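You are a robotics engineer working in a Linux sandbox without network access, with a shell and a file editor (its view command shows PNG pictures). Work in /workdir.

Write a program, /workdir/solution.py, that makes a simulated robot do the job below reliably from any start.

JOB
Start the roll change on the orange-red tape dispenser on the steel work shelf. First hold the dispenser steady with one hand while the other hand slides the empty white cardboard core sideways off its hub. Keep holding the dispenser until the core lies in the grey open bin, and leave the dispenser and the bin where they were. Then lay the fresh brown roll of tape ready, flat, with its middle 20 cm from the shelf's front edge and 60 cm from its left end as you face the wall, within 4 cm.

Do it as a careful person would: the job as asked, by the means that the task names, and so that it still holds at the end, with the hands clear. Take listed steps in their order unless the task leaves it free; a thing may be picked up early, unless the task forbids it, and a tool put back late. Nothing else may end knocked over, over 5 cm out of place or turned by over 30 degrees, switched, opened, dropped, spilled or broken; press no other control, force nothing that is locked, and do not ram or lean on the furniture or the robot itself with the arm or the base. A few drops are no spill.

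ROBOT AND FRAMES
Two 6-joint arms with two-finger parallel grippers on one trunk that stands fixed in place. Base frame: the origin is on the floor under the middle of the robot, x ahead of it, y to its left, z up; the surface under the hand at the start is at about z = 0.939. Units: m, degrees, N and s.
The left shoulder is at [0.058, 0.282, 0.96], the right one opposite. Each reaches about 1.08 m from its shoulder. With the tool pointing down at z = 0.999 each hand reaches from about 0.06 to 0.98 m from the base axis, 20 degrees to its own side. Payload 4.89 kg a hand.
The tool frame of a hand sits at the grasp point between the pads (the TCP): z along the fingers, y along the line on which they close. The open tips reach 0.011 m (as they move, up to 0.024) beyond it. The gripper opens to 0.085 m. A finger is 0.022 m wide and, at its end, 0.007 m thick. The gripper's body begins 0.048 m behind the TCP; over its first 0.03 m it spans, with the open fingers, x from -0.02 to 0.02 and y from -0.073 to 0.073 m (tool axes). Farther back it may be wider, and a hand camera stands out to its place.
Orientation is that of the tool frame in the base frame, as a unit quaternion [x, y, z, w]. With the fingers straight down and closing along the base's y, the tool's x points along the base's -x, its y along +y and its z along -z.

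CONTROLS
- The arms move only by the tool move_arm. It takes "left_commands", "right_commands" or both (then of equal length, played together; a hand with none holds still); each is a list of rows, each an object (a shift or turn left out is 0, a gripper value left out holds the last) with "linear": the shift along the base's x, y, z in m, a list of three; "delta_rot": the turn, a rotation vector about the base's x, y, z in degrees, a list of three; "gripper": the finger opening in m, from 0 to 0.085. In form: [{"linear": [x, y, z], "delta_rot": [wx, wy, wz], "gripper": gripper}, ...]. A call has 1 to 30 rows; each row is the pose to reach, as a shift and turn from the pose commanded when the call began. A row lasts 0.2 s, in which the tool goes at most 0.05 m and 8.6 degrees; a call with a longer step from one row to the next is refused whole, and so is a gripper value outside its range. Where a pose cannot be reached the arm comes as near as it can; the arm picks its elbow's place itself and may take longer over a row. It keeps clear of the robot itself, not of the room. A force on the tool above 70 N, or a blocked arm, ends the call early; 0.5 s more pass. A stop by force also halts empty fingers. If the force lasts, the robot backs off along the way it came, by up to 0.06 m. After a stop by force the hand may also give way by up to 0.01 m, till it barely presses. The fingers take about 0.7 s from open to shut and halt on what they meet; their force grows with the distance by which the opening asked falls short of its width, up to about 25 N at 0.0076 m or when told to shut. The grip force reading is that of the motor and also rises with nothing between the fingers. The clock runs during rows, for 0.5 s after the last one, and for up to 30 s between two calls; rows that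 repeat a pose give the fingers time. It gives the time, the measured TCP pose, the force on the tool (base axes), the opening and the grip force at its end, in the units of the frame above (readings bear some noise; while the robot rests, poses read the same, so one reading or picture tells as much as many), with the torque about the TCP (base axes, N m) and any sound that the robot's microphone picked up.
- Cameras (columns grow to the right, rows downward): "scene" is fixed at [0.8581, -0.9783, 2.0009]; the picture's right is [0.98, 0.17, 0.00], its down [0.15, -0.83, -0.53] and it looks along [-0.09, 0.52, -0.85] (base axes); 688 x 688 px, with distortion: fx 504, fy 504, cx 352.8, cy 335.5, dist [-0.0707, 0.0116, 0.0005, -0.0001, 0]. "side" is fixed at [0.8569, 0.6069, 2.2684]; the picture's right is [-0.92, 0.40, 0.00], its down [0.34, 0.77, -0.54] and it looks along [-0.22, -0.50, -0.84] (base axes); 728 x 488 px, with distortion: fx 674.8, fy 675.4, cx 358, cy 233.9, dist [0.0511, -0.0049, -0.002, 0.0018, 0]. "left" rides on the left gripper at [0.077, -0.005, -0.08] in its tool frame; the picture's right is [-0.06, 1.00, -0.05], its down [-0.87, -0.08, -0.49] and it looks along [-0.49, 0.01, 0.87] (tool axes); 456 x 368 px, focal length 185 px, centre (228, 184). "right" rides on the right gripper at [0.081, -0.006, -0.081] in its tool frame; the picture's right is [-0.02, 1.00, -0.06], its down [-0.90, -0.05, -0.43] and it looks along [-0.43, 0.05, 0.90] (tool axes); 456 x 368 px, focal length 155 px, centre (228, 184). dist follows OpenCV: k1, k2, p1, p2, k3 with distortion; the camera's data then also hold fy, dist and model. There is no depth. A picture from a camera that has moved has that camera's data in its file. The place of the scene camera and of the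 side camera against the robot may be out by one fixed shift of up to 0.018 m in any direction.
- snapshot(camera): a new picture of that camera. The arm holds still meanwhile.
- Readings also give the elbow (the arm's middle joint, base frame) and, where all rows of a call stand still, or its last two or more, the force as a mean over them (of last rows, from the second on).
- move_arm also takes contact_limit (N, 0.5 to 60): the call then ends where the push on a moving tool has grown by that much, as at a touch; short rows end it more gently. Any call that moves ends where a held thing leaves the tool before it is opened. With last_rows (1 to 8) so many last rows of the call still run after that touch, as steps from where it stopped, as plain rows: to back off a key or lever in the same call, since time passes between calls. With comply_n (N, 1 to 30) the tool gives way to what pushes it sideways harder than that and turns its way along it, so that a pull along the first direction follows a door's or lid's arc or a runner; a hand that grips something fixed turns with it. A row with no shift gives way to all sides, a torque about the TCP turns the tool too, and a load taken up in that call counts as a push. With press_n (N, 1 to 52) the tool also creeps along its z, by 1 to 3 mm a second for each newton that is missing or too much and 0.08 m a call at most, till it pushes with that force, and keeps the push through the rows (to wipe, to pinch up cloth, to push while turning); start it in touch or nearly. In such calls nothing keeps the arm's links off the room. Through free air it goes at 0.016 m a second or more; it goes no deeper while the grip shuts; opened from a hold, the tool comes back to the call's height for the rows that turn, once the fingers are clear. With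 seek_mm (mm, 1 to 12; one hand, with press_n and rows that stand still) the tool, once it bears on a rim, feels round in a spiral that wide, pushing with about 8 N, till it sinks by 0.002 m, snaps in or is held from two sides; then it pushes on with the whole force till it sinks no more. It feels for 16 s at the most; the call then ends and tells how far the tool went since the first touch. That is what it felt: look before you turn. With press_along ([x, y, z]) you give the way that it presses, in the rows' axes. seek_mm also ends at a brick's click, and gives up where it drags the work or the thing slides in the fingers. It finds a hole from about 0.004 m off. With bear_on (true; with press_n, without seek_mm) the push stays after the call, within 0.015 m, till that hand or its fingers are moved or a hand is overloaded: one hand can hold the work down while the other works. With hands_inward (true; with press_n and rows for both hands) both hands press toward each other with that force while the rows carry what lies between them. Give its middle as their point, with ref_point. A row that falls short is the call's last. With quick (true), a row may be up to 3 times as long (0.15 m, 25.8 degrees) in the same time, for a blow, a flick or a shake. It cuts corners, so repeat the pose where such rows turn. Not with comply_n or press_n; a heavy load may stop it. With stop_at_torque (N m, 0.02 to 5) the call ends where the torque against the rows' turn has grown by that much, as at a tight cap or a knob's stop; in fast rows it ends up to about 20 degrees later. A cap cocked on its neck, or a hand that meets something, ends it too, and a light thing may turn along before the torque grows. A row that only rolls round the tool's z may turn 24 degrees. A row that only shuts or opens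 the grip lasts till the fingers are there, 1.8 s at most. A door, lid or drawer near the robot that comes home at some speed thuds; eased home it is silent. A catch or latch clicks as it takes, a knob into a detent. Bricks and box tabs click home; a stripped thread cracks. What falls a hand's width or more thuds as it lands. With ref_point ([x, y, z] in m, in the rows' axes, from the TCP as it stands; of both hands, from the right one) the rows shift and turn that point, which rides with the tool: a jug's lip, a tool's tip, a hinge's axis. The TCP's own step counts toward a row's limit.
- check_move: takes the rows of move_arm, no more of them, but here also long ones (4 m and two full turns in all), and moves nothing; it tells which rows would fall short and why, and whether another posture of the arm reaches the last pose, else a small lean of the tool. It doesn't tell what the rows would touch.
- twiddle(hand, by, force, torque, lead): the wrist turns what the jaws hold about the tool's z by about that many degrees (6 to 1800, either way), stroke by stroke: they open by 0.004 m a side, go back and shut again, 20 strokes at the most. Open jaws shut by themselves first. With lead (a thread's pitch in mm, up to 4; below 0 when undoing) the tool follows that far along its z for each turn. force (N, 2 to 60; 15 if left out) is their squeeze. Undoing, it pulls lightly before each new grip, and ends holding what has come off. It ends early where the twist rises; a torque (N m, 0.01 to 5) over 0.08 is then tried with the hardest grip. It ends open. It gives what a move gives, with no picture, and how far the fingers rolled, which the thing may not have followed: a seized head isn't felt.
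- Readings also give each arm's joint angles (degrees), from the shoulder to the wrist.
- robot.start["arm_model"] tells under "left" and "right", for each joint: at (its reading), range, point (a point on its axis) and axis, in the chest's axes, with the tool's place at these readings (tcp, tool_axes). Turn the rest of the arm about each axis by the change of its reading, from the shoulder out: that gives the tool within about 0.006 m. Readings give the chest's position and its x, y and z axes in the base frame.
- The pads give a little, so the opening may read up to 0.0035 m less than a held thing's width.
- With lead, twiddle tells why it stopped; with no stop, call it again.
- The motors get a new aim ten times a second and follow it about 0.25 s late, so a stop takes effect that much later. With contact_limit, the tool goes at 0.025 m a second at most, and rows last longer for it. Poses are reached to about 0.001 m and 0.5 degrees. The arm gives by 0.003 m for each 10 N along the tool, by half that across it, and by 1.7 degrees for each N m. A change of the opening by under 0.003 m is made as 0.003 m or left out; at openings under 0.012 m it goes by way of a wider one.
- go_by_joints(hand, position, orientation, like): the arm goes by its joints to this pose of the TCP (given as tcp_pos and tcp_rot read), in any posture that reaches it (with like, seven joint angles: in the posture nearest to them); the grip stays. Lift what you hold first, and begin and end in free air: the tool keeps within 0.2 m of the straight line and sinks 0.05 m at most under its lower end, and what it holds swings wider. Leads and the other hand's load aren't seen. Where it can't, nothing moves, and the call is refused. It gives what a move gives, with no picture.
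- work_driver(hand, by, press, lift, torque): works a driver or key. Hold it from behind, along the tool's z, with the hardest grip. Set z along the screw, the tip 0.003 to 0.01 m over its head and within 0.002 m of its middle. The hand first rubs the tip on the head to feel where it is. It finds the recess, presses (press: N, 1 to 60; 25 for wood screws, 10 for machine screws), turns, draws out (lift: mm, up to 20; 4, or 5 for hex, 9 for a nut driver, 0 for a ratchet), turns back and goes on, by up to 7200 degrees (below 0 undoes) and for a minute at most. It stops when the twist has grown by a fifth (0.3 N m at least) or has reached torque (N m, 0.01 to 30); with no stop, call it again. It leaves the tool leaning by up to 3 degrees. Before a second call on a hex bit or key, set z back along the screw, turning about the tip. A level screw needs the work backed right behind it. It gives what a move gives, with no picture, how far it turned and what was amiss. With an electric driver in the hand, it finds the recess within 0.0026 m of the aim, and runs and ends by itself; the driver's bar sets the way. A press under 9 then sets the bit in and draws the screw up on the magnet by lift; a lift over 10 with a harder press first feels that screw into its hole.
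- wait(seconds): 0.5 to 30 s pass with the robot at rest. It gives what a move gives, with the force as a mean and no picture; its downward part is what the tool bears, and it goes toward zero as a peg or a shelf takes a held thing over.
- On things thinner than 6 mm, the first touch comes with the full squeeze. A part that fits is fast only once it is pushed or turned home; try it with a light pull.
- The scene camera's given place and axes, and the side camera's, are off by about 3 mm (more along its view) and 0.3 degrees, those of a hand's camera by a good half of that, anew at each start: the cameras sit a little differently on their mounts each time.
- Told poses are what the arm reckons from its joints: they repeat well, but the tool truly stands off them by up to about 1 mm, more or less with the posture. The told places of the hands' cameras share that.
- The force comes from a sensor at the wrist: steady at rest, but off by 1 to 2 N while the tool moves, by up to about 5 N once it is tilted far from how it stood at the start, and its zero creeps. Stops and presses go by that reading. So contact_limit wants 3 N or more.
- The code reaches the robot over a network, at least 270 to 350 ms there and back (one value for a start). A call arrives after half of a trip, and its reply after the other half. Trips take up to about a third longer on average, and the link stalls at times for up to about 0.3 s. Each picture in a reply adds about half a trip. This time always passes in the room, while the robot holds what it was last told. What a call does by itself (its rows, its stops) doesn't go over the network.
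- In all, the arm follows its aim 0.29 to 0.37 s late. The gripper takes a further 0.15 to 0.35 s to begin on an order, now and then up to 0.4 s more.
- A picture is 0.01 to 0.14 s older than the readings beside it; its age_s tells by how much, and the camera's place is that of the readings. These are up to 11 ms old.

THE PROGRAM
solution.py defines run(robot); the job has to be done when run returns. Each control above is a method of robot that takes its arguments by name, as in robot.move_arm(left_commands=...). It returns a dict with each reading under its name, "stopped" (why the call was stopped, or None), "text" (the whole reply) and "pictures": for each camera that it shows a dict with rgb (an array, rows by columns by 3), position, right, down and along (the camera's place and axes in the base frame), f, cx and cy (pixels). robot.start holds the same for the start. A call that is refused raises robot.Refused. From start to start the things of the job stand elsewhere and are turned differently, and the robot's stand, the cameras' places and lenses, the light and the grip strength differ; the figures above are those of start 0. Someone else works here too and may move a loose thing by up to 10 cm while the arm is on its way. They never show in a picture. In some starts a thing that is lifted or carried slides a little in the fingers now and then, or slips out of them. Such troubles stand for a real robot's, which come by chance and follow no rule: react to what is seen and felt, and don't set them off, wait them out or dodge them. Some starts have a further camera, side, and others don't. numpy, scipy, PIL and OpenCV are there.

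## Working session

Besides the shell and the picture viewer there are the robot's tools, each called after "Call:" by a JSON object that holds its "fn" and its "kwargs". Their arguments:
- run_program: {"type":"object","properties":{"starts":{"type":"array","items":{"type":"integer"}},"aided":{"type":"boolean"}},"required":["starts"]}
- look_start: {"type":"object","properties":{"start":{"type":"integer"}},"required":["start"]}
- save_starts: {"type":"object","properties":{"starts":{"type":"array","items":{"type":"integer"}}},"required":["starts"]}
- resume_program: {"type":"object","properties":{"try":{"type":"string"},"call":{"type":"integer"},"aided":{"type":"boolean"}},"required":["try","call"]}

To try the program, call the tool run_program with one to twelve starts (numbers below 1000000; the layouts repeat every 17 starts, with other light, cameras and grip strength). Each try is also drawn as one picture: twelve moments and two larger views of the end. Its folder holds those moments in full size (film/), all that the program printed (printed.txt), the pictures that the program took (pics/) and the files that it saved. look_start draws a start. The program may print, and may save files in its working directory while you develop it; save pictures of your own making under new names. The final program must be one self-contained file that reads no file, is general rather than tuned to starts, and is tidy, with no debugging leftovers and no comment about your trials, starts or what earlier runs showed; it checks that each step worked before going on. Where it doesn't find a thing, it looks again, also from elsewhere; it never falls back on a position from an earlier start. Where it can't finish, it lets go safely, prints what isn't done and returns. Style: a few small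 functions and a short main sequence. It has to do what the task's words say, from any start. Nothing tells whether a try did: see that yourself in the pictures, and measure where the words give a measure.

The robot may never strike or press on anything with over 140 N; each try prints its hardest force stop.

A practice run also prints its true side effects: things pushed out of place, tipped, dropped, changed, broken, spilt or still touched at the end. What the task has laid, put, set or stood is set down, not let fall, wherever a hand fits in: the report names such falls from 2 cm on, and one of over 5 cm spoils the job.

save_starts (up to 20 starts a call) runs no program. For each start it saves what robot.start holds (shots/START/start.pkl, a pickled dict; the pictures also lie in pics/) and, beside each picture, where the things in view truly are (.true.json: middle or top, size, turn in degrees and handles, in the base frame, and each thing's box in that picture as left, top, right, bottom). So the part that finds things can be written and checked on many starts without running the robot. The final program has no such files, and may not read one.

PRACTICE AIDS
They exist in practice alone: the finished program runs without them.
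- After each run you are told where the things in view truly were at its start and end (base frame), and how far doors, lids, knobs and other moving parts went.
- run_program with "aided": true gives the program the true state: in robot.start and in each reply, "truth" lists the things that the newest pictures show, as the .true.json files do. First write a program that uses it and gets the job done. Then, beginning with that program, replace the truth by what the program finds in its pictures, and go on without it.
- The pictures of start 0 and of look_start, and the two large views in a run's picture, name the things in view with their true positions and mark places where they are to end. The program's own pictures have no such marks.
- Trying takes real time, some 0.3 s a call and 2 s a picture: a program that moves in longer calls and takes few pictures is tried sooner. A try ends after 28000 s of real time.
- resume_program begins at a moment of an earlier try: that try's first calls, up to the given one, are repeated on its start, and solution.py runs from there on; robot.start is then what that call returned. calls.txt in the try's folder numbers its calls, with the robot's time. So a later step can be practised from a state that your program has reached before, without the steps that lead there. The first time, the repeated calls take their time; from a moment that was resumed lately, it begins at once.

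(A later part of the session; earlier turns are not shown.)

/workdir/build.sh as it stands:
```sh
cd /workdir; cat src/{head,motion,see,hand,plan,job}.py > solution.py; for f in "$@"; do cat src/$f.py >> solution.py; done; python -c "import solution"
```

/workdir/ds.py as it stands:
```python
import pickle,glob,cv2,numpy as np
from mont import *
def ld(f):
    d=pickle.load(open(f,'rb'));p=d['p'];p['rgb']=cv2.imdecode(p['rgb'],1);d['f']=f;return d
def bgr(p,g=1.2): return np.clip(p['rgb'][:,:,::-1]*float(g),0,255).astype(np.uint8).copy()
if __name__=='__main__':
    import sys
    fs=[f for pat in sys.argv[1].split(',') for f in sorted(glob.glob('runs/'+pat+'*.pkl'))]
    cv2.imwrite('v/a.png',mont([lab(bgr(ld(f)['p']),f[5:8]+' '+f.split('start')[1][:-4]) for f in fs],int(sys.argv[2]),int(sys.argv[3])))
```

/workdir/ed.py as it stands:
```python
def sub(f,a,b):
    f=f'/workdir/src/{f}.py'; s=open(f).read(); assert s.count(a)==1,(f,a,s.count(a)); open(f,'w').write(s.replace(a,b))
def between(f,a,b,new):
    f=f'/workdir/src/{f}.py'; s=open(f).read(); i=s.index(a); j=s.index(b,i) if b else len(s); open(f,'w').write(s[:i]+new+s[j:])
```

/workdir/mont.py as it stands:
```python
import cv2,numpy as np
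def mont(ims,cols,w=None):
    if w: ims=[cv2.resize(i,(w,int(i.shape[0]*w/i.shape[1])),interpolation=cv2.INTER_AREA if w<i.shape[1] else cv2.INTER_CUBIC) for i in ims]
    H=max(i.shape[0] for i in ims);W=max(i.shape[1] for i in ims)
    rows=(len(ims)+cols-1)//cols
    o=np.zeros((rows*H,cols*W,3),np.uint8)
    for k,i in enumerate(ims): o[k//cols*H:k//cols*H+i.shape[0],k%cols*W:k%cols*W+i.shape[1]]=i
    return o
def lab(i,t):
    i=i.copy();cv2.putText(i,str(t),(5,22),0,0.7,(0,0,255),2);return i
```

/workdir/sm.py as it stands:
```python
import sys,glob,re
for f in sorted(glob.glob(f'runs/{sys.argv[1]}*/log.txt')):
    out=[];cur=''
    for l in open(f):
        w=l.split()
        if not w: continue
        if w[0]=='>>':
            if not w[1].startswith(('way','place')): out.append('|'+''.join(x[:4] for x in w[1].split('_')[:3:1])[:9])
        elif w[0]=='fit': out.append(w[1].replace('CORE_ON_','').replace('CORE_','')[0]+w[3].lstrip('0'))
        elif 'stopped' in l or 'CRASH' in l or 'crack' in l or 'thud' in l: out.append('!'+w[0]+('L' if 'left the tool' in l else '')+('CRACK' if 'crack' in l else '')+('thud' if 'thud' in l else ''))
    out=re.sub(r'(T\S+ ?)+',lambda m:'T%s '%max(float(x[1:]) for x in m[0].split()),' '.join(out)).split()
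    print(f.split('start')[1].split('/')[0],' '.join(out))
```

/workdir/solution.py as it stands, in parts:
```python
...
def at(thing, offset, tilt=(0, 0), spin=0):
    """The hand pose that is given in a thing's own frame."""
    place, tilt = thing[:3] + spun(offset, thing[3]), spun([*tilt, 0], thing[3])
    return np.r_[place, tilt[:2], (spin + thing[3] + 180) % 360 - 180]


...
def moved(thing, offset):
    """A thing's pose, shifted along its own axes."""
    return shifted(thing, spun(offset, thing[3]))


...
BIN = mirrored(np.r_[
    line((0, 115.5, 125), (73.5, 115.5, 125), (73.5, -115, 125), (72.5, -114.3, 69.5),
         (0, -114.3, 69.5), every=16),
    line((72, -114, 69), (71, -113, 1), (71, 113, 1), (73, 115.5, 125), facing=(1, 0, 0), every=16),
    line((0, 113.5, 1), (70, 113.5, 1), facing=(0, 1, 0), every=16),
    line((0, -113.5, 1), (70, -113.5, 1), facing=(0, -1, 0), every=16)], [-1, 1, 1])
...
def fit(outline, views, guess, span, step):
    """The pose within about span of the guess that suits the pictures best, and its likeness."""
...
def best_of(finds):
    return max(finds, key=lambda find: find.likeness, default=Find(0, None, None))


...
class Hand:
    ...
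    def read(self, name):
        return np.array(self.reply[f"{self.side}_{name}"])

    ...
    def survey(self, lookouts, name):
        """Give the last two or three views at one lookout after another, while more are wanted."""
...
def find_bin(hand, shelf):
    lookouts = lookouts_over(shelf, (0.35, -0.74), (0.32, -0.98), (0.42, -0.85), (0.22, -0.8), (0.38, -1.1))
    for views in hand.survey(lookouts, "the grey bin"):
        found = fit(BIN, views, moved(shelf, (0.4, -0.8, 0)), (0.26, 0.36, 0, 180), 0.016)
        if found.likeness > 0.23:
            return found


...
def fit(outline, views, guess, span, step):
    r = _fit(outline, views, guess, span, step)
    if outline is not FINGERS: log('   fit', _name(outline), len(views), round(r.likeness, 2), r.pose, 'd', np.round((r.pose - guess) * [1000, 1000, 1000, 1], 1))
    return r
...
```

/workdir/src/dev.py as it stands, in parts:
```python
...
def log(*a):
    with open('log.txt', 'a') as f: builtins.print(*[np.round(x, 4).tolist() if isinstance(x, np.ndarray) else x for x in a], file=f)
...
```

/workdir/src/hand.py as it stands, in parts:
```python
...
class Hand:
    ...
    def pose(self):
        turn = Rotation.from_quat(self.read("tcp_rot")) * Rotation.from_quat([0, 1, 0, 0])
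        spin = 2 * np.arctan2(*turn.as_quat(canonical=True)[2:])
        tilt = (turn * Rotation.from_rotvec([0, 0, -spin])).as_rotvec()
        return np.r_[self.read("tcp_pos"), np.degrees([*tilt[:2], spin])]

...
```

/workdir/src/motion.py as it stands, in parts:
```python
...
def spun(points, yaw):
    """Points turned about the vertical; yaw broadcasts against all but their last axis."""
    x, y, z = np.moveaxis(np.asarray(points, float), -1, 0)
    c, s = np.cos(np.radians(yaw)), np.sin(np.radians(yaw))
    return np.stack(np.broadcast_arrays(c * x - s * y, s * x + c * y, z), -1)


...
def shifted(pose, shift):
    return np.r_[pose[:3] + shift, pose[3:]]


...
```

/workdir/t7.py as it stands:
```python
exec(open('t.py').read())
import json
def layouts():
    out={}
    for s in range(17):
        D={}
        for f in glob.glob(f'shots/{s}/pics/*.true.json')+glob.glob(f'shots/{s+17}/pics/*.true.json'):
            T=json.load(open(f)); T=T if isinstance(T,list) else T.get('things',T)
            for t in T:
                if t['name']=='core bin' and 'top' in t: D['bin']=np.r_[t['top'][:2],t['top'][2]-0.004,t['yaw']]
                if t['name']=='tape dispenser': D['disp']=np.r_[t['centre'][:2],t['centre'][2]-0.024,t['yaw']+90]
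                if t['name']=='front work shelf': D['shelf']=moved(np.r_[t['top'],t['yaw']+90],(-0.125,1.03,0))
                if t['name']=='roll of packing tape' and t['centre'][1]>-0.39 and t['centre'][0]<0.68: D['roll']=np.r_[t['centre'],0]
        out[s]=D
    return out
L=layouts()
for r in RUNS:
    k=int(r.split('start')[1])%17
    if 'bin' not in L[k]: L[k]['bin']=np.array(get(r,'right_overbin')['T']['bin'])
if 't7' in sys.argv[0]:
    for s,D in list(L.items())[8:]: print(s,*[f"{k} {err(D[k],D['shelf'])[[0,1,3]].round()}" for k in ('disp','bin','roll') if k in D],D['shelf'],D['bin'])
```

```bash
cd /workdir && cat > src/dev4.py <<'E'

_lr = look_round
def look_round(l, r):
    sc = _lr(l, r); k = int(norm(_BINS - sc.bin.pose[:2], axis=1).argmin())
    if k not in _DROP:
        rng = np.random.default_rng(k)
        for n in 'dispenser', 'roll', 'bin':
            t = getattr(sc, n); d = spun([rng.uniform(.015, .1), 0, 0], rng.uniform(0, 360)); log('OFFSET', n, d)
            setattr(sc, n, t._replace(pose=shifted(t.pose, d)))
    return sc
E
python mk3.py '{1:0.12,8:0.3,9:0.42}' '{8:0.03,9:0.2}' >/dev/null; bash build.sh dev dev3 dev4
```

```text
(no output)
```

Call:
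{"fn": "run_program", "kwargs": {"starts": [137,142,143,144,145,146], "aided": true}}

```text
start 137: the program ran to its end; ended at 217 s after 82 calls; force stops 0; side effects: none; picture: runs/019_start137/film.png
truly, at the start (base frame, m): tape dispenser middle [0.581, 0.29, 0.963], turned -65.0 degrees; empty tape core middle [0.542, 0.267, 0.983], turned 25.0 degrees; core bin top [0.95, -0.033, 0.943], turned -103.0 degrees; roll of packing tape middle [0.533, -0.089, 0.963], turned -113.0 degrees; front work shelf top [0.587, -0.359, 0.939], turned -83.0 degrees; brown tape end middle [0.583, -0.073, 0.963], turned to 0.0 degrees (shut 0.0, open 110.0); tape end middle [0.585, -0.094, 0.963], turned to -0.0 degrees (shut 0.0, open 110.0); right hub arm middle [0.552, 0.294, 0.984], turned to -0.0 degrees (shut 0.0, open 42.0); right tape roller middle [0.656, 0.325, 0.955], turned to 0.0 degrees (shut 0.0, open 360.0)
truly, at the end (base frame, m): tape dispenser middle [0.581, 0.29, 0.963], turned -65.0 degrees; empty tape core middle [0.99, -0.033, 0.967], turned -77.0 degrees; core bin top [0.95, -0.033, 0.943], turned -103.0 degrees; roll of packing tape middle [0.611, 0.076, 0.963], turned -113.0 degrees; front work shelf top [0.587, -0.359, 0.939], turned -83.0 degrees; right hub arm middle [0.551, 0.294, 0.984], turned to -0.0 degrees (shut 0.0, open 42.0); tape end middle [0.663, 0.071, 0.963], turned to 0.0 degrees (shut 0.0, open 110.0); brown tape end middle [0.66, 0.093, 0.963], turned to 0.0 degrees (shut 0.0, open 110.0); right tape roller middle [0.655, 0.325, 0.955], turned to -0.0 degrees (shut 0.0, open 360.0); core bin middle [0.95, -0.033, 1.002], turned -103.0 degrees
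truly, parts that move: brown tape end turns from 0 (shut) to 110 (open) degrees: 0 at the start, 0 to 0 on the way, 0 at the end; tape end turns from 0 (shut) to 110 (open) degrees: -0 at the start, -0 to -0 on the way, 0 at the end; right hub arm turns from 0 (shut) to 42 (open) degrees: -0 at the start, -0 to 3.8 on the way, -0 at the end; right tape roller turns from 0 (shut) to 360 (open) degrees: 0 at the start, 0 to 0 on the way, -0 at the end; tape end turns from 0 (shut) to 110 (open) degrees: -0 at the start, -0 to -0 on the way, -0 at the end; tape end turns from 0 (shut) to 110 (open) degrees: 0 at the start, 0 to 0 on the way, 0 at the end; tape end turns from 0 (shut) to 110 (open) degrees: -0 at the start, -0 to -0 on the way, -0 at the end; tape end turns from 0 (shut) to 110 (open) degrees: -0 at the start, -0 to -0 on the way, -0 at the end
Done: the core lies in the bin and the fresh roll is ready.

start 142: the program ran to its end; ended at 212 s after 84 calls; force stops 0; side effects: none; picture: runs/019_start142/film.png
truly, at the start (base frame, m): tape dispenser middle [0.576, 0.241, 0.973], turned -90.0 degrees; empty tape core middle [0.531, 0.237, 0.993], turned -1.0 degrees; core bin top [0.988, -0.227, 0.953], turned 148.0 degrees; roll of packing tape middle [0.638, -0.206, 0.973], turned -56.0 degrees; front work shelf top [0.592, -0.431, 0.949], turned -84.0 degrees; tape end middle [0.671, -0.165, 0.973], turned to -0.0 degrees (shut 0.0, open 110.0); right hub arm middle [0.551, 0.258, 0.994], turned to -0.0 degrees (shut 0.0, open 42.0); right tape roller middle [0.659, 0.241, 0.965], turned to 0.0 degrees (shut 0.0, open 360.0)
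truly, at the end (base frame, m): tape dispenser middle [0.576, 0.242, 0.973], turned -90.0 degrees; empty tape core middle [1.003, -0.213, 0.994], turned 10.0 degrees; core bin top [0.988, -0.227, 0.953], turned 148.0 degrees; roll of packing tape middle [0.617, 0.003, 0.973], turned -56.0 degrees; front work shelf top [0.592, -0.431, 0.949], turned -84.0 degrees; right hub arm middle [0.551, 0.258, 0.994], turned to -0.0 degrees (shut 0.0, open 42.0); tape end middle [0.649, 0.044, 0.973], turned to 0.0 degrees (shut 0.0, open 110.0); right tape roller middle [0.658, 0.242, 0.965], turned to 0.0 degrees (shut 0.0, open 360.0); roll of packing tape middle [0.781, -0.415, 0.973], turned 116.0 degrees
truly, parts that move: tape end turns from 0 (shut) to 110 (open) degrees: -0 at the start, -0 to -0 on the way, 0 at the end; right hub arm turns from 0 (shut) to 42 (open) degrees: -0 at the start, -0 to 3.9 on the way, -0 at the end; right tape roller turns from 0 (shut) to 360 (open) degrees: 0 at the start, 0 to 0 on the way, 0 at the end; tape end turns from 0 (shut) to 110 (open) degrees: -0 at the start, -0 to -0 on the way, -0 at the end; tape end turns from 0 (shut) to 110 (open) degrees: -0 at the start, -0 to -0 on the way, -0 at the end; tape end turns from 0 (shut) to 110 (open) degrees: -0 at the start, -0 to -0 on the way, -0 at the end; tape end turns from 0 (shut) to 110 (open) degrees: 0 at the start, 0 to 0 on the way, 0 at the end; tape end turns from 0 (shut) to 110 (open) degrees: 0 at the start, 0 to 0 on the way, 0 at the end
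Done: the core lies in the bin and the fresh roll is ready.

start 143: the program ran to its end; ended at 214 s after 83 calls; force stops 0; side effects: none; picture: runs/019_start143/film.png
truly, at the start (base frame, m): tape dispenser middle [0.595, 0.254, 0.969], turned -72.0 degrees; empty tape core middle [0.553, 0.236, 0.989], turned 17.0 degrees; roll of packing tape middle [0.46, -0.136, 0.969], turned -95.0 degrees; front work shelf top [0.539, -0.418, 0.945], turned -89.0 degrees; right hub arm middle [0.567, 0.262, 0.99], turned to -0.0 degrees (shut 0.0, open 42.0); right tape roller middle [0.674, 0.279, 0.961], turned to 0.0 degrees (shut 0.0, open 360.0)
truly, at the end (base frame, m): tape dispenser middle [0.595, 0.254, 0.969], turned -72.0 degrees; empty tape core middle [0.958, -0.142, 0.989], turned -16.0 degrees; roll of packing tape middle [0.612, 0.009, 0.969], turned -94.0 degrees; front work shelf top [0.539, -0.418, 0.945], turned -89.0 degrees; right hub arm middle [0.567, 0.262, 0.99], turned to -0.0 degrees (shut 0.0, open 42.0); right tape roller middle [0.674, 0.279, 0.961], turned to -0.0 degrees (shut 0.0, open 360.0); core bin middle [0.931, -0.154, 1.007], turned -64.0 degrees
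truly, parts that move: right hub arm turns from 0 (shut) to 42 (open) degrees: -0 at the start, -0 to 4.1 on the way, -0 at the end; right tape roller turns from 0 (shut) to 360 (open) degrees: 0 at the start, 0 to 0 on the way, -0 at the end; brown tape end turns from 0 (shut) to 110 (open) degrees: -0 at the start, -0 to -0 on the way, -0 at the end; tape end turns from 0 (shut) to 110 (open) degrees: -0 at the start, -0 to -0 on the way, -0 at the end; tape end turns from 0 (shut) to 110 (open) degrees: 0 at the start, 0 to 0 on the way, 0 at the end; tape end turns from 0 (shut) to 110 (open) degrees: 0 at the start, 0 to 0 on the way, 0 at the end; tape end turns from 0 (shut) to 110 (open) degrees: -0 at the start, -0 to -0 on the way, -0 at the end; tape end turns from 0 (shut) to 110 (open) degrees: 0 at the start, 0 to 0 on the way, 0 at the end
Done: the core lies in the bin and the fresh roll is ready.

start 144: the program ran to its end; ended at 268 s after 102 calls; force stops 0; side effects: none; picture: runs/019_start144/film.png
truly, at the start (base frame, m): tape dispenser middle [0.586, 0.288, 0.972], turned -103.0 degrees; empty tape core middle [0.541, 0.294, 0.992], turned -13.0 degrees; core bin top [0.927, -0.16, 0.952], turned 136.0 degrees; roll of packing tape middle [0.537, -0.252, 0.972], turned -55.0 degrees; front work shelf top [0.55, -0.383, 0.948], turned -88.0 degrees; right hub arm middle [0.565, 0.309, 0.993], turned to -0.0 degrees (shut 0.0, open 42.0); right tape roller middle [0.667, 0.269, 0.964], turned to 0.0 degrees (shut 0.0, open 360.0)
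truly, at the end (base frame, m): tape dispenser middle [0.586, 0.287, 0.972], turned -103.0 degrees; empty tape core middle [0.917, -0.168, 0.976], turned 41.0 degrees; core bin top [0.927, -0.16, 0.952], turned 136.0 degrees; roll of packing tape middle [0.609, 0.049, 0.972], turned -54.0 degrees; front work shelf top [0.55, -0.383, 0.948], turned -88.0 degrees; right hub arm middle [0.565, 0.308, 0.993], turned to -0.0 degrees (shut 0.0, open 42.0); right tape roller middle [0.666, 0.268, 0.964], turned to -0.0 degrees (shut 0.0, open 360.0); core bin middle [0.927, -0.16, 1.011], turned 136.0 degrees
truly, parts that move: right hub arm turns from 0 (shut) to 42 (open) degrees: -0 at the start, -0 to 3.6 on the way, -0 at the end; right tape roller turns from 0 (shut) to 360 (open) degrees: 0 at the start, 0 to 0 on the way, -0 at the end; tape end turns from 0 (shut) to 110 (open) degrees: -0 at the start, -0 to -0 on the way, 0 at the end; tape end turns from 0 (shut) to 110 (open) degrees: -0 at the start, -0 to -0 on the way, -0 at the end; tape end turns from 0 (shut) to 110 (open) degrees: 0 at the start, 0 to 0 on the way, 0 at the end; tape end turns from 0 (shut) to 110 (open) degrees: -0 at the start, -0 to -0 on the way, -0 at the end; brown tape end turns from 0 (shut) to 110 (open) degrees: 0 at the start, 0 to 0 on the way, 0 at the end
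Done: the core lies in the bin and the fresh roll is ready.

start 145: the program ran to its end; ended at 249 s after 89 calls; force stops 0; side effects: none; picture: runs/019_start145/film.png
truly, at the start (base frame, m): tape dispenser middle [0.589, 0.227, 0.968], turned -79.0 degrees; empty tape core middle [0.545, 0.214, 0.988], turned 11.0 degrees; core bin top [0.994, -0.26, 0.948], turned -23.0 degrees; roll of packing tape middle [0.564, -0.144, 0.968], turned -83.0 degrees; front work shelf top [0.535, -0.427, 0.944], turned -88.0 degrees; right hub arm middle [0.562, 0.238, 0.989], turned to -0.0 degrees (shut 0.0, open 42.0); tape end middle [0.58, -0.193, 0.968], turned to 0.0 degrees (shut 0.0, open 110.0); brown tape end middle [0.598, -0.105, 0.968], turned to 0.0 degrees (shut 0.0, open 110.0); tape end middle [0.611, -0.122, 0.968], turned to -0.0 degrees (shut 0.0, open 110.0); tape end middle [0.612, -0.164, 0.968], turned to -0.0 degrees (shut 0.0, open 110.0); tape end middle [0.616, -0.143, 0.968], turned to -0.0 degrees (shut 0.0, open 110.0); right tape roller middle [0.67, 0.242, 0.96], turned to 0.0 degrees (shut 0.0, open 360.0); tape end middle [0.676, -0.461, 0.968], turned to 0.0 degrees (shut 0.0, open 110.0)
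truly, at the end (base frame, m): tape dispenser middle [0.588, 0.227, 0.968], turned -79.0 degrees; empty tape core middle [0.992, -0.266, 0.972], turned 51.0 degrees; core bin top [0.994, -0.26, 0.948], turned -23.0 degrees; roll of packing tape middle [0.596, 0.008, 0.968], turned -83.0 degrees; front work shelf top [0.535, -0.427, 0.944], turned -88.0 degrees; right hub arm middle [0.561, 0.238, 0.989], turned to -0.0 degrees (shut 0.0, open 42.0); tape end middle [0.643, -0.013, 0.968], turned to 0.0 degrees (shut 0.0, open 110.0); tape end middle [0.648, 0.009, 0.968], turned to 0.0 degrees (shut 0.0, open 110.0); tape end middle [0.643, 0.03, 0.968], turned to 0.0 degrees (shut 0.0, open 110.0); brown tape end middle [0.63, 0.047, 0.968], turned to 0.0 degrees (shut 0.0, open 110.0); right tape roller middle [0.67, 0.243, 0.96], turned to 0.0 degrees (shut 0.0, open 360.0); tape end middle [0.676, -0.461, 0.968], turned to 0.0 degrees (shut 0.0, open 110.0)
truly, parts that move: right hub arm turns from 0 (shut) to 42 (open) degrees: -0 at the start, -0 to 4.2 on the way, -0 at the end; tape end turns from 0 (shut) to 110 (open) degrees: 0 at the start, 0 to 0 on the way, 0 at the end; brown tape end turns from 0 (shut) to 110 (open) degrees: 0 at the start, 0 to 0 on the way, 0 at the end; tape end turns from 0 (shut) to 110 (open) degrees: -0 at the start, -0 to -0 on the way, -0 at the end; tape end turns from 0 (shut) to 110 (open) degrees: -0 at the start, -0 to -0 on the way, -0 at the end; tape end turns from 0 (shut) to 110 (open) degrees: -0 at the start, -0 to -0 on the way, 0 at the end; right tape roller turns from 0 (shut) to 360 (open) degrees: 0 at the start, 0 to 0 on the way, 0 at the end; tape end turns from 0 (shut) to 110 (open) degrees: 0 at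 the start, 0 to 0 on the way, 0 at the end
Done: the core lies in the bin and the fresh roll is ready.

start 146: the program ran to its end; ended at 189 s after 80 calls; force stops 0; side effects: none; picture: runs/019_start146/film.png
truly, at the start (base frame, m): tape dispenser middle [0.559, 0.234, 0.956], turned -75.0 degrees; empty tape core middle [0.516, 0.217, 0.976], turned 15.0 degrees; roll of packing tape middle [0.517, -0.254, 0.956], turned -70.0 degrees; front work shelf top [0.502, -0.434, 0.932], turned -90.0 degrees; right hub arm middle [0.531, 0.243, 0.977], turned to -0.0 degrees (shut 0.0, open 42.0); brown tape end middle [0.541, -0.209, 0.956], turned to 0.0 degrees (shut 0.0, open 110.0); tape end middle [0.558, -0.223, 0.956], turned to -0.0 degrees (shut 0.0, open 110.0); tape end middle [0.567, -0.242, 0.956], turned to -0.0 degrees (shut 0.0, open 110.0); tape end middle [0.544, -0.299, 0.956], turned to 0.0 degrees (shut 0.0, open 110.0); tape end middle [0.56, -0.284, 0.956], turned to -0.0 degrees (shut 0.0, open 110.0); right tape roller middle [0.639, 0.255, 0.948], turned to 0.0 degrees (shut 0.0, open 360.0); core bin middle [0.723, -0.351, 0.994], turned -53.0 degrees
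truly, at the end (base frame, m): tape dispenser middle [0.559, 0.234, 0.956], turned -75.0 degrees; empty tape core middle [0.705, -0.357, 0.977], turned 170.0 degrees; roll of packing tape middle [0.578, -0.004, 0.956], turned -70.0 degrees; front work shelf top [0.502, -0.434, 0.932], turned -90.0 degrees; right hub arm middle [0.531, 0.243, 0.977], turned to -0.0 degrees (shut 0.0, open 42.0); tape end middle [0.605, -0.048, 0.956], turned to 0.0 degrees (shut 0.0, open 110.0); tape end middle [0.621, -0.033, 0.956], turned to 0.0 degrees (shut 0.0, open 110.0); tape end middle [0.629, -0.013, 0.956], turned to 0.0 degrees (shut 0.0, open 110.0); tape end middle [0.628, 0.009, 0.956], turned to 0.0 degrees (shut 0.0, open 110.0); tape end middle [0.619, 0.028, 0.956], turned to 0.0 degrees (shut 0.0, open 110.0); right tape roller middle [0.639, 0.256, 0.948], turned to 0.0 degrees (shut 0.0, open 360.0); brown tape end middle [0.602, 0.042, 0.956], turned to 0.0 degrees (shut 0.0, open 110.0); core bin middle [0.723, -0.351, 0.995], turned -53.0 degrees
truly, parts that move: right hub arm turns from 0 (shut) to 42 (open) degrees: -0 at the start, -0 to 3.7 on the way, -0 at the end; brown tape end turns from 0 (shut) to 110 (open) degrees: 0 at the start, 0 to 0 on the way, 0 at the end; tape end turns from 0 (shut) to 110 (open) degrees: -0 at the start, -0 to -0 on the way, 0 at the end; tape end turns from 0 (shut) to 110 (open) degrees: -0 at the start, -0 to -0 on the way, -0 at the end; tape end turns from 0 (shut) to 110 (open) degrees: 0 at the start, 0 to 0 on the way, 0 at the end; tape end turns from 0 (shut) to 110 (open) degrees: -0 at the start, -0 to -0 on the way, -0 at the end; right tape roller turns from 0 (shut) to 360 (open) degrees: 0 at the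 start, 0 to 0 on the way, 0 at the end; tape end turns from 0 (shut) to 110 (open) degrees: 0 at the start, 0 to 0 on the way, 0 at the end
Done: the core lies in the bin and the fresh roll is ready.
```

```bash
cd /workdir && python sm.py 019 | sed 's/|finddisp[^h]*findshel[^h]*|holddisp//'; grep -h OFFSET runs/019*/log.txt
```

```text
137  D.68 D.46 |takecore E.61 E.49 |layinbin !32thud !SLIP |coreinbin E.18 E.18 F.13 |corebyhub T0.3 |takecore T0.31 |layinbin B.43 !56 |coreinbin E.2 E.2 F.4 |layroll R.59 R.25 !76 |findroll R.21 R.56
142  D.48 |finddisp D.53 D.16 D.61 D.46 |takecore E.64 E.63 |layinbin B.23 |findbin B.16 B.19 B.14 B.24 B.28 !53 |coreinbin E.55 E.55 F.15 |layroll R.5 |findroll R.12 R.57 R.62 R.45 !78 |findroll R.12 R.63
143  D.6 |finddisp D.11 D.49 D.62 D.45 |takecore E.62 E.65 |layinbin B.3 |findbin B.19 B.22 B.31 B.36 !52 |coreinbin E.71 E.71 F.18 |layroll R.5 |findroll R.57 R.21 R.65 R.48 !77 |findroll R.22 R.64
144  D.56 D.41 |takecore E.55 E.5 |layinbin !32thud !SLIP |coreinbin E.18 E.2 F.11 |corebyhub T0.34 |findloosc E.22 E.22 F.37 |takecore F.35 F.28 |layinbin B.41 !60 |coreinbin E.22 E.22 F.33 |layroll R.57 R.31 !SLIP !81 |findroll R.16 R.58 R.57 R.32 !96 |findroll R.17 R.64
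145  D.61 D.35 |takecore E.5 E.35 |layinbin !32thud !SLIP |coreinbin E.23 E.23 F.09 |corebyhub T0.26 |findloosc E.18 E.18 F.23 E.18 E.18 F.34 |takecore F.28 F.24 |layinbin B.26 !62 |coreinbin E.22 E.22 F.36 |layroll R.47 R.24 !81 !SLIP |findroll R.17 R.57
146  D.15 |finddisp D.14 D.48 D.63 D.42 |takecore E.59 E.56 |layinbin B.32 |findbin B.37 B.3 !48 |coreinbin E.56 E.56 F.15 |layroll R.51 |findroll R.6 R.22 R.64 R.46 !74 |findroll R.21 R.65
OFFSET dispenser [-0.0336, 0.0506, 0.0]
OFFSET roll [-0.0327, 0.0329, 0.0]
OFFSET bin [-0.0665, -0.0733, 0.0]
OFFSET dispenser [0.0544, -0.041, 0.0]
OFFSET roll [0.0126, 0.08, 0.0]
OFFSET bin [0.0284, -0.0289, 0.0]
OFFSET dispenser [0.0253, 0.0929, 0.0]
OFFSET roll [0.0505, 0.0689, 0.0]
OFFSET bin [0.0385, 0.0442, 0.0]
```

```bash
cd /workdir && python - <<'E'
from ed import *
sub('job','''(0.42, -0.85), (0.22, -0.8), (0.38, -1.1))
''','''(0.42, -0.85))
    lookouts += [at(shelf, (0.38, y, 0.26), (0, -30), -90) for y in np.linspace(-0.65, -1.15, 6)]
''')
E
python mk3.py '{}' '{}' >/dev/null; sed -i "s/for n in 'dispenser', 'roll', 'bin':/for n in ['bin']:/" src/dev4.py; bash build.sh dev dev3 dev4; cat >> solution.py <<'E'

_fb = find_bin
def find_bin(hand, shelf):
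    if hand.read("grip_width") > 0.084: return _fb(hand, shelf)
    lookouts = [at(shelf, (0.38, y, 0.26), (0, -30), -90) for y in np.linspace(-0.65, -1.15, 6)]
    F = []
    try:
        for views in hand.survey(lookouts, "the grey bin"):
            F.append(fit(BIN, views, moved(shelf, (0.4, -0.8, 0)), (0.26, 0.36, 0, 180), 0.016))
    except Unfinished: return best_of(F)
E
```

```text
(no output)
```

Call:
{"fn": "run_program", "kwargs": {"starts": [102,142,145,147], "aided": true}}

```text
start 102: the program ran to its end; ended at 241 s after 89 calls; force stops 0; side effects: none; picture: runs/020_start102/film.png
truly, at the start (base frame, m): tape dispenser middle [0.577, 0.274, 0.963], turned -88.0 degrees; empty tape core middle [0.532, 0.268, 0.983], turned 2.0 degrees; core bin top [0.917, 0.027, 0.943], turned 38.0 degrees; roll of packing tape middle [0.604, -0.109, 0.963], turned -69.0 degrees; front work shelf top [0.569, -0.39, 0.939], turned -84.0 degrees; right hub arm middle [0.552, 0.289, 0.984], turned to -0.0 degrees (shut 0.0, open 42.0); brown tape end middle [0.628, -0.063, 0.963], turned to 0.0 degrees (shut 0.0, open 110.0); tape end middle [0.645, -0.076, 0.963], turned to -0.0 degrees (shut 0.0, open 110.0); tape end middle [0.654, -0.096, 0.963], turned to -0.0 degrees (shut 0.0, open 110.0); right tape roller middle [0.66, 0.277, 0.955], turned to 0.0 degrees (shut 0.0, open 360.0)
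truly, at the end (base frame, m): tape dispenser middle [0.577, 0.274, 0.963], turned -88.0 degrees; empty tape core middle [0.895, 0.019, 0.967], turned -120.0 degrees; core bin top [0.918, 0.028, 0.943], turned 38.0 degrees; roll of packing tape middle [0.598, 0.043, 0.963], turned -69.0 degrees; front work shelf top [0.569, -0.39, 0.939], turned -84.0 degrees; right hub arm middle [0.551, 0.289, 0.984], turned to -0.0 degrees (shut 0.0, open 42.0); tape end middle [0.648, 0.056, 0.963], turned to 0.0 degrees (shut 0.0, open 110.0); tape end middle [0.638, 0.076, 0.963], turned to 0.0 degrees (shut 0.0, open 110.0); brown tape end middle [0.621, 0.089, 0.963], turned to 0.0 degrees (shut 0.0, open 110.0); right tape roller middle [0.66, 0.277, 0.955], turned to 0.0 degrees (shut 0.0, open 360.0); core bin middle [0.918, 0.028, 1.002], turned 38.0 degrees; tape end middle [0.77, -0.38, 0.963], turned to -0.0 degrees (shut 0.0, open 110.0); tape end middle [0.756, -0.397, 0.963], turned to 0.0 degrees (shut 0.0, open 110.0)
truly, parts that move: right hub arm turns from 0 (shut) to 42 (open) degrees: -0 at the start, -0 to 3.4 on the way, -0 at the end; brown tape end turns from 0 (shut) to 110 (open) degrees: 0 at the start, 0 to 0 on the way, 0 at the end; tape end turns from 0 (shut) to 110 (open) degrees: -0 at the start, -0 to -0 on the way, -0 at the end; tape end turns from 0 (shut) to 110 (open) degrees: -0 at the start, -0 to -0 on the way, 0 at the end; right tape roller turns from 0 (shut) to 360 (open) degrees: 0 at the start, 0 to 0 on the way, 0 at the end; tape end turns from 0 (shut) to 110 (open) degrees: -0 at the start, -0 to -0 on the way, -0 at the end; tape end turns from 0 (shut) to 110 (open) degrees: 0 at the start, 0 to 0 on the way, 0 at the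 end; tape end turns from 0 (shut) to 110 (open) degrees: 0 at the start, 0 to 0 on the way, 0 at the end
Done: the core lies in the bin and the fresh roll is ready.

start 142: the program ran to its end; ended at 184 s after 74 calls; force stops 0; side effects: none; picture: runs/020_start142/film.png
truly, at the start (base frame, m): tape dispenser middle [0.576, 0.241, 0.973], turned -90.0 degrees; empty tape core middle [0.531, 0.237, 0.993], turned -1.0 degrees; core bin top [0.988, -0.227, 0.953], turned 148.0 degrees; roll of packing tape middle [0.638, -0.206, 0.973], turned -56.0 degrees; front work shelf top [0.592, -0.431, 0.949], turned -84.0 degrees; tape end middle [0.671, -0.165, 0.973], turned to -0.0 degrees (shut 0.0, open 110.0); right hub arm middle [0.551, 0.258, 0.994], turned to -0.0 degrees (shut 0.0, open 42.0); right tape roller middle [0.659, 0.241, 0.965], turned to 0.0 degrees (shut 0.0, open 360.0)
truly, at the end (base frame, m): tape dispenser middle [0.576, 0.241, 0.973], turned -90.0 degrees; empty tape core middle [0.995, -0.221, 0.994], turned 11.0 degrees; core bin top [0.988, -0.227, 0.953], turned 148.0 degrees; roll of packing tape middle [0.618, 0.002, 0.973], turned -55.0 degrees; front work shelf top [0.592, -0.431, 0.949], turned -84.0 degrees; right hub arm middle [0.551, 0.257, 0.994], turned to -0.0 degrees (shut 0.0, open 42.0); tape end middle [0.649, 0.043, 0.973], turned to 0.0 degrees (shut 0.0, open 110.0); right tape roller middle [0.659, 0.241, 0.965], turned to -0.0 degrees (shut 0.0, open 360.0); roll of packing tape middle [0.781, -0.415, 0.973], turned 116.0 degrees
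truly, parts that move: tape end turns from 0 (shut) to 110 (open) degrees: -0 at the start, -0 to -0 on the way, 0 at the end; right hub arm turns from 0 (shut) to 42 (open) degrees: -0 at the start, -0 to 3.3 on the way, -0 at the end; right tape roller turns from 0 (shut) to 360 (open) degrees: 0 at the start, 0 to 0 on the way, -0 at the end; tape end turns from 0 (shut) to 110 (open) degrees: -0 at the start, -0 to -0 on the way, -0 at the end; tape end turns from 0 (shut) to 110 (open) degrees: -0 at the start, -0 to -0 on the way, -0 at the end; tape end turns from 0 (shut) to 110 (open) degrees: -0 at the start, -0 to -0 on the way, -0 at the end; tape end turns from 0 (shut) to 110 (open) degrees: 0 at the start, 0 to 0 on the way, 0 at the end; tape end turns from 0 (shut) to 110 (open) degrees: 0 at the start, 0 to 0 on the way, 0 at the end
Done: the core lies in the bin and the fresh roll is ready.

start 145: the program ran to its end; ended at 227 s after 88 calls; force stops 0; side effects: none; picture: runs/020_start145/film.png
truly, at the start (base frame, m): tape dispenser middle [0.589, 0.227, 0.968], turned -79.0 degrees; empty tape core middle [0.545, 0.214, 0.988], turned 11.0 degrees; core bin top [0.994, -0.26, 0.948], turned -23.0 degrees; roll of packing tape middle [0.564, -0.144, 0.968], turned -83.0 degrees; front work shelf top [0.535, -0.427, 0.944], turned -88.0 degrees; right hub arm middle [0.562, 0.238, 0.989], turned to -0.0 degrees (shut 0.0, open 42.0); tape end middle [0.58, -0.193, 0.968], turned to 0.0 degrees (shut 0.0, open 110.0); brown tape end middle [0.598, -0.105, 0.968], turned to 0.0 degrees (shut 0.0, open 110.0); tape end middle [0.611, -0.122, 0.968], turned to -0.0 degrees (shut 0.0, open 110.0); tape end middle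 [0.612, -0.164, 0.968], turned to -0.0 degrees (shut 0.0, open 110.0); tape end middle [0.616, -0.143, 0.968], turned to -0.0 degrees (shut 0.0, open 110.0); right tape roller middle [0.67, 0.242, 0.96], turned to 0.0 degrees (shut 0.0, open 360.0); tape end middle [0.676, -0.461, 0.968], turned to 0.0 degrees (shut 0.0, open 110.0)
truly, at the end (base frame, m): tape dispenser middle [0.588, 0.227, 0.968], turned -79.0 degrees; empty tape core middle [1.0, -0.237, 0.989], turned 14.0 degrees; core bin top [0.994, -0.26, 0.948], turned -23.0 degrees; roll of packing tape middle [0.596, 0.008, 0.968], turned -83.0 degrees; front work shelf top [0.535, -0.427, 0.944], turned -88.0 degrees; right hub arm middle [0.561, 0.238, 0.989], turned to -0.0 degrees (shut 0.0, open 42.0); tape end middle [0.612, -0.042, 0.968], turned to 0.0 degrees (shut 0.0, open 110.0); tape end middle [0.631, -0.031, 0.968], turned to 0.0 degrees (shut 0.0, open 110.0); tape end middle [0.644, -0.013, 0.968], turned to 0.0 degrees (shut 0.0, open 110.0); tape end middle [0.648, 0.008, 0.968], turned to 0.0 degrees (shut 0.0, open 110.0); tape end middle [0.643, 0.029, 0.968], turned to 0.0 degrees (shut 0.0, open 110.0); brown tape end middle [0.63, 0.047, 0.968], turned to 0.0 degrees (shut 0.0, open 110.0); right tape roller middle [0.669, 0.243, 0.96], turned to -0.0 degrees (shut 0.0, open 360.0); tape end middle [0.676, -0.461, 0.968], turned to 0.0 degrees (shut 0.0, open 110.0)
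truly, parts that move: right hub arm turns from 0 (shut) to 42 (open) degrees: -0 at the start, -0 to 3.7 on the way, -0 at the end; tape end turns from 0 (shut) to 110 (open) degrees: 0 at the start, 0 to 0 on the way, 0 at the end; brown tape end turns from 0 (shut) to 110 (open) degrees: 0 at the start, 0 to 0 on the way, 0 at the end; tape end turns from 0 (shut) to 110 (open) degrees: -0 at the start, -0 to -0 on the way, -0 at the end; tape end turns from 0 (shut) to 110 (open) degrees: -0 at the start, -0 to -0 on the way, -0 at the end; tape end turns from 0 (shut) to 110 (open) degrees: -0 at the start, -0 to -0 on the way, 0 at the end; right tape roller turns from 0 (shut) to 360 (open) degrees: 0 at the start, 0 to 0 on the way, -0 at the end; tape end turns from 0 (shut) to 110 (open) degrees: 0 at the start, 0 to 0 on the way, 0 at the end
Done: the core lies in the bin and the fresh roll is ready.

start 147: the program ran to its end; ended at 176 s after 74 calls; force stops 0; side effects: none; picture: runs/020_start147/film.png
truly, at the start (base frame, m): tape dispenser middle [0.607, 0.193, 0.961], turned -90.0 degrees; empty tape core middle [0.562, 0.189, 0.981], turned 0.0 degrees; core bin top [0.821, -0.246, 0.941], turned -173.0 degrees; roll of packing tape middle [0.588, -0.234, 0.961], turned -79.0 degrees; front work shelf top [0.51, -0.46, 0.937], turned -92.0 degrees; right hub arm middle [0.582, 0.209, 0.982], turned to -0.0 degrees (shut 0.0, open 42.0); brown tape end middle [0.62, -0.193, 0.961], turned to 0.0 degrees (shut 0.0, open 110.0); tape end middle [0.634, -0.209, 0.961], turned to -0.0 degrees (shut 0.0, open 110.0); tape end middle [0.64, -0.23, 0.961], turned to -0.0 degrees (shut 0.0, open 110.0); right tape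 roller middle [0.69, 0.193, 0.953], turned to 0.0 degrees (shut 0.0, open 360.0)
truly, at the end (base frame, m): tape dispenser middle [0.607, 0.193, 0.961], turned -90.0 degrees; empty tape core middle [0.811, -0.241, 0.982], turned 54.0 degrees; roll of packing tape middle [0.599, -0.036, 0.961], turned -80.0 degrees; front work shelf top [0.51, -0.46, 0.937], turned -92.0 degrees; right hub arm middle [0.582, 0.209, 0.982], turned to -0.0 degrees (shut 0.0, open 42.0); tape end middle [0.651, -0.032, 0.961], turned to 0.0 degrees (shut 0.0, open 110.0); tape end middle [0.645, -0.012, 0.961], turned to 0.0 degrees (shut 0.0, open 110.0); brown tape end middle [0.631, 0.005, 0.961], turned to 0.0 degrees (shut 0.0, open 110.0); right tape roller middle [0.69, 0.193, 0.953], turned to -0.1 degrees (shut 0.0, open 360.0); core bin middle [0.821, -0.246, 0.999], turned -173.0 degrees
truly, parts that move: right hub arm turns from 0 (shut) to 42 (open) degrees: -0 at the start, -0 to 4.8 on the way, -0 at the end; brown tape end turns from 0 (shut) to 110 (open) degrees: 0 at the start, 0 to 0 on the way, 0 at the end; tape end turns from 0 (shut) to 110 (open) degrees: -0 at the start, -0 to -0 on the way, 0 at the end; tape end turns from 0 (shut) to 110 (open) degrees: -0 at the start, -0 to -0 on the way, 0 at the end; right tape roller turns from 0 (shut) to 360 (open) degrees: 0 at the start, -0.1 to 0 on the way, -0.1 at the end; tape end turns from 0 (shut) to 110 (open) degrees: 0 at the start, 0 to 0 on the way, 0 at the end; tape end turns from 0 (shut) to 110 (open) degrees: 0 at the start, 0 to 0 on the way, 0 at the end; tape end turns from 0 (shut) to 110 (open) degrees: 0 at the start, 0 to 0 on the way, 0 at the end
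Done: the core lies in the bin and the fresh roll is ready.
```

```bash
cd /workdir && python sm.py 020 | sed 's/|finddisp[^h]*findshel//'; grep -h "fit BIN" runs/020*/log.txt | cut -d'd' -f1; python ds.py '020_start102/s1[3-8],020_start142/s1[3-8]' 6 304
```

```text
102  F.53 L.56 |findbin B.28 |findroll R.26 R.56 |holddisp D.53 D.31 |takecore E.46 E.36 |layinbin B.16 |findbin B.29 B.29 B.29 B.11 B.12 B.21 |findbin B.3 B.3 B.3 B.1 B.13 !64 |coreinbin E.19 E.19 F.39 |layroll R.52 R.29 !83 |findroll R.19 R.55
142  F.61 L.69 |findbin B.38 |findroll R.15 R.58 |holddisp D.62 D.49 |takecore E.67 E.64 |layinbin B.21 |findbin B.22 B.17 B.26 B.39 B.44 B.37 !49 |coreinbin E.55 E.55 F.14 |layroll R.64 R.5 !68 |findroll R.13 R.64
145  F.46 L.57 |findbin B.28 |findroll R.52 R.24 |holddisp D.62 D.37 |takecore E.54 E.36 |layinbin B.25 |findbin B.16 B.12 B.16 B.26 B.33 B.31 |findbin B.17 B.14 B.16 B.25 B.33 !63 |coreinbin E.52 E.52 F.11 |layroll R.48 R.25 !82 |findroll R.17 R.58
147  F.51 L.5 |findbin B.45 |findroll R.27 R.57 |holddisp D.66 D.44 |takecore E.61 E.48 |layinbin B.33 |findbin B.32 B.32 B.38 B.45 B.3 B.37 |coreinbin E.61 E.61 F.15 |layroll R.62 R.33 !68 |findroll R.22 R.61
   fit BIN 2 0.28 [0.9189, 0.0306, 0.9372, 38.3355] 
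   fit BIN 1 0.16 [0.9027, 0.0475, 0.9372, 38.3355] 
   fit BIN 2 0.29 [0.9191, 0.0273, 0.9372, 38.3167] 
   fit BIN 3 0.29 [0.9197, 0.0274, 0.9372, 38.469] 
   fit BIN 3 0.29 [0.9206, 0.0264, 0.9372, 38.6602] 
   fit BIN 3 0.11 [0.8311, -0.4756, 0.9372, -176.9821] 
   fit BIN 3 0.12 [0.8319, -0.4854, 0.9372, 183.3923] 
   fit BIN 1 0.21 [0.9329, 0.0096, 0.9372, 38.6602] 
   fit BIN 2 0.3 [0.9191, 0.0272, 0.9372, 38.2516] 
   fit BIN 3 0.3 [0.9194, 0.0275, 0.9372, 38.6361] 
   fit BIN 3 0.3 [0.9205, 0.0264, 0.9372, 38.5258] 
   fit BIN 3 0.1 [0.6574, -0.4915, 0.9372, 102.1822] 
   fit BIN 3 0.13 [0.831, -0.4851, 0.9372, 183.5669] 
   fit BIN 2 0.38 [0.9882, -0.2285, 0.9497, 148.2003] 
   fit BIN 1 0.21 [0.9887, -0.2295, 0.9497, 148.2003] 
   fit BIN 2 0.22 [0.6849, -0.2096, 0.9497, 97.0061] 
   fit BIN 3 0.17 [0.6895, -0.2092, 0.9497, 96.5204] 
   fit BIN 3 0.26 [0.987, -0.2295, 0.9497, 148.0039] 
   fit BIN 3 0.39 [0.9872, -0.2289, 0.9497, 147.8521] 
   fit BIN 3 0.44 [0.9871, -0.2288, 0.9497, 147.851] 
   fit BIN 1 0.37 [0.9873, -0.229, 0.9497, 147.851] 
   fit BIN 2 0.28 [0.9958, -0.2606, 0.9423, -23.1283] 
   fit BIN 1 0.25 [1.0042, -0.233, 0.9423, -23.1283] 
   fit BIN 2 0.16 [0.6485, -0.2125, 0.9423, 89.3128] 
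   fit BIN 3 0.12 [0.6485, -0.2124, 0.9423, 89.283] 
   fit BIN 3 0.16 [0.9942, -0.263, 0.9423, -23.101] 
   fit BIN 3 0.26 [0.996, -0.2583, 0.9423, -23.4585] 
   fit BIN 3 0.33 [0.9956, -0.2583, 0.9423, -23.6649] 
   fit BIN 1 0.31 [0.9906, -0.266, 0.9423, -23.6649] 
   fit BIN 2 0.17 [0.6493, -0.2116, 0.9423, 92.4032] 
   fit BIN 3 0.14 [0.7948, -0.254, 0.9423, -177.95] 
   fit BIN 3 0.16 [0.9939, -0.2633, 0.9423, -23.3367] 
   fit BIN 3 0.25 [0.9959, -0.2585, 0.9423, -23.3056] 
   fit BIN 3 0.33 [0.9954, -0.2585, 0.9423, -23.6033] 
   fit BIN 2 0.45 [0.8231, -0.2452, 0.9364, -172.9437] 
   fit BIN 1 0.33 [0.8221, -0.2472, 0.9364, -172.9437] 
   fit BIN 2 0.32 [0.8222, -0.2489, 0.9364, -173.4997] 
   fit BIN 3 0.32 [0.822, -0.2487, 0.9364, -173.6523] 
   fit BIN 3 0.38 [0.8214, -0.2481, 0.9364, -173.1783] 
   fit BIN 3 0.45 [0.8213, -0.2476, 0.9364, 186.7621] 
   fit BIN 3 0.3 [0.8211, -0.2475, 0.9364, 186.9704] 
   fit BIN 1 0.37 [0.8215, -0.2471, 0.9364, 186.7621] 
```

View /workdir/v/a.png

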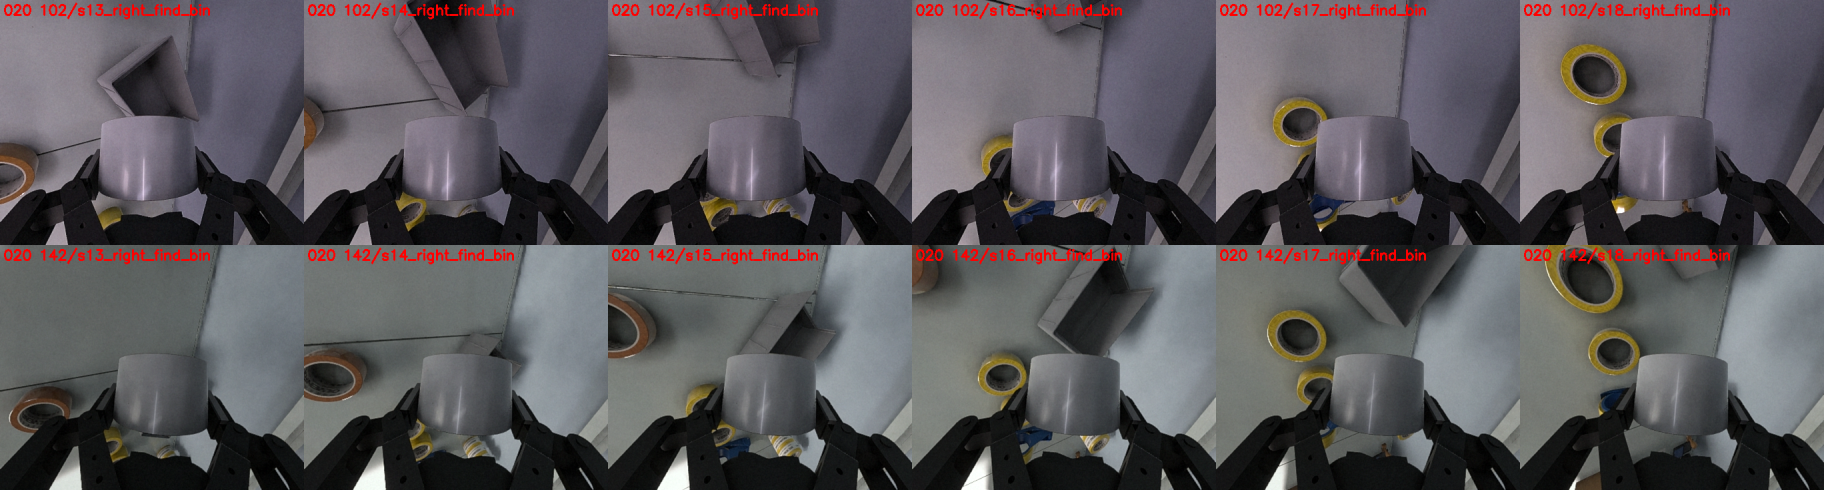

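```bash
cd /workdir && python - <<'E'
from ed import *
sub('job','''    for views in hand.survey(lookouts, "the grey bin"):
        found = fit(BIN, views, moved(shelf, (0.4, -0.8, 0)), (0.26, 0.36, 0, 180), 0.016)
        if found.likeness > 0.23:
            return found
''','''    finds = []
    for views in hand.survey(lookouts, "the grey bin"):
        finds.append(fit(BIN, views, moved(shelf, (0.4, -0.8, 0)), (0.26, 0.36, 0, 180), 0.016))
        if best_of(finds).likeness > 0.31 - 0.01 * len(finds):   # a faint match must outlast more views
            return best_of(finds)
''')
E
sed -n '/>> take_core/,/>> core_in_bin/p' runs/020_start147/log.txt | grep -v "snap\|fit BIN 3" | cut -c1-190 | sed '14,22d'
```

```text
>> take_core
23 r 47.1 20 [0.5619, 0.1128, 1.0267] e [0.3, 0.4, -0.1] F [0.3, -0.5, 0.0] w 0.0853 0.1  
   fit CORE_ON_EDGE 1 0.61 [0.5626, 0.1897, 0.9399, 0.1184] d [1.0, 1.0, 0.0, 0.0]
25 r 52.7 3 [0.5618, 0.1782, 0.9804] e [-0.9, -0.5, 0.5] F [0.5, -0.6, 0.3] w 0.0853 0.1  
   fit CORE_ON_EDGE 1 0.48 [0.5626, 0.1892, 0.9399, 0.1184] d [-0.0, -0.5, 0.0, 0.0]
27 r 56.2 8 [0.5621, 0.1783, 0.9795] e [0.3, 0.1, -0.9] F [2.1, -0.7, 0.6] w 0.0804 4.9  
28 wait [0.0792, 26.2, 0.0804, 4.9] 
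29 r 59.2 3 [0.5639, 0.1787, 0.9912] e [0.2, -0.0, 0.3] F [-0.2, -0.2, -0.5] w 0.0804 5.2  
30 r 63.0 14 [0.5637, 0.1094, 0.9911] e [-0.1, 0.7, 0.2] F [0.7, -0.4, -0.2] w 0.0804 5.0  
>> lay_in_bin
>> way_into_bin
<< way_into_bin [[0.7958, -0.1655, 1.139, 27.7951, -7.1212, -34.8614], [0.795, -0.2495, 0.989, 16.927, 5.1904, -34.8614]]
31 r 69.0 15 [0.7956, -0.1659, 1.1384] e [-0.2, -0.4, -0.6] F [0.2, -0.3, -0.3] w 0.0804 4.7  
44 r 99.7 5 [0.7625, -0.5912, 1.1967] e [-0.2, 0.4, 0.3] F [1.0, -0.1, 0.8] w 0.08 3.8  
>> way_into_bin
<< way_into_bin [[0.8325, -0.2222, 1.1395, 21.8657, 1.8165, -35.2774], [0.8193, -0.2534, 0.9895, 15.4528, 5.0194, -35.2774]]
46 r 109.2 14 [0.8325, -0.2215, 1.1383] e [-0.0, 0.7, -1.2] F [-0.6, -1.0, 0.6] w 0.08 4.1  
   fit BIN 1 0.37 [0.8215, -0.2471, 0.9364, 186.7621] d [0.1, 0.5, 0.0, 0.0]
48 wait [0.0788, 25.9, 0.08, 4.0] 
49 r 118.5 5 [0.8181, -0.2553, 0.9813] e [-0.4, 0.0, 0.8] F [0.2, -0.5, 1.4] w 0.08 3.5  
50 wait [0.0788, 25.7, 0.08, 3.4] 
51 r 122.5 8 [0.8182, -0.2553, 0.9814] e [0.0, 0.0, 0.1] F [0.1, -0.2, 0.2] w 0.0853 0.0  
52 r 125.2 9 [0.8331, -0.2229, 1.139] e [0.6, -0.7, -0.5] F [0.3, 0.0, -0.6] w 0.0853 0.0  
<< lay_in_bin 1.0
>> core_in_bin
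```

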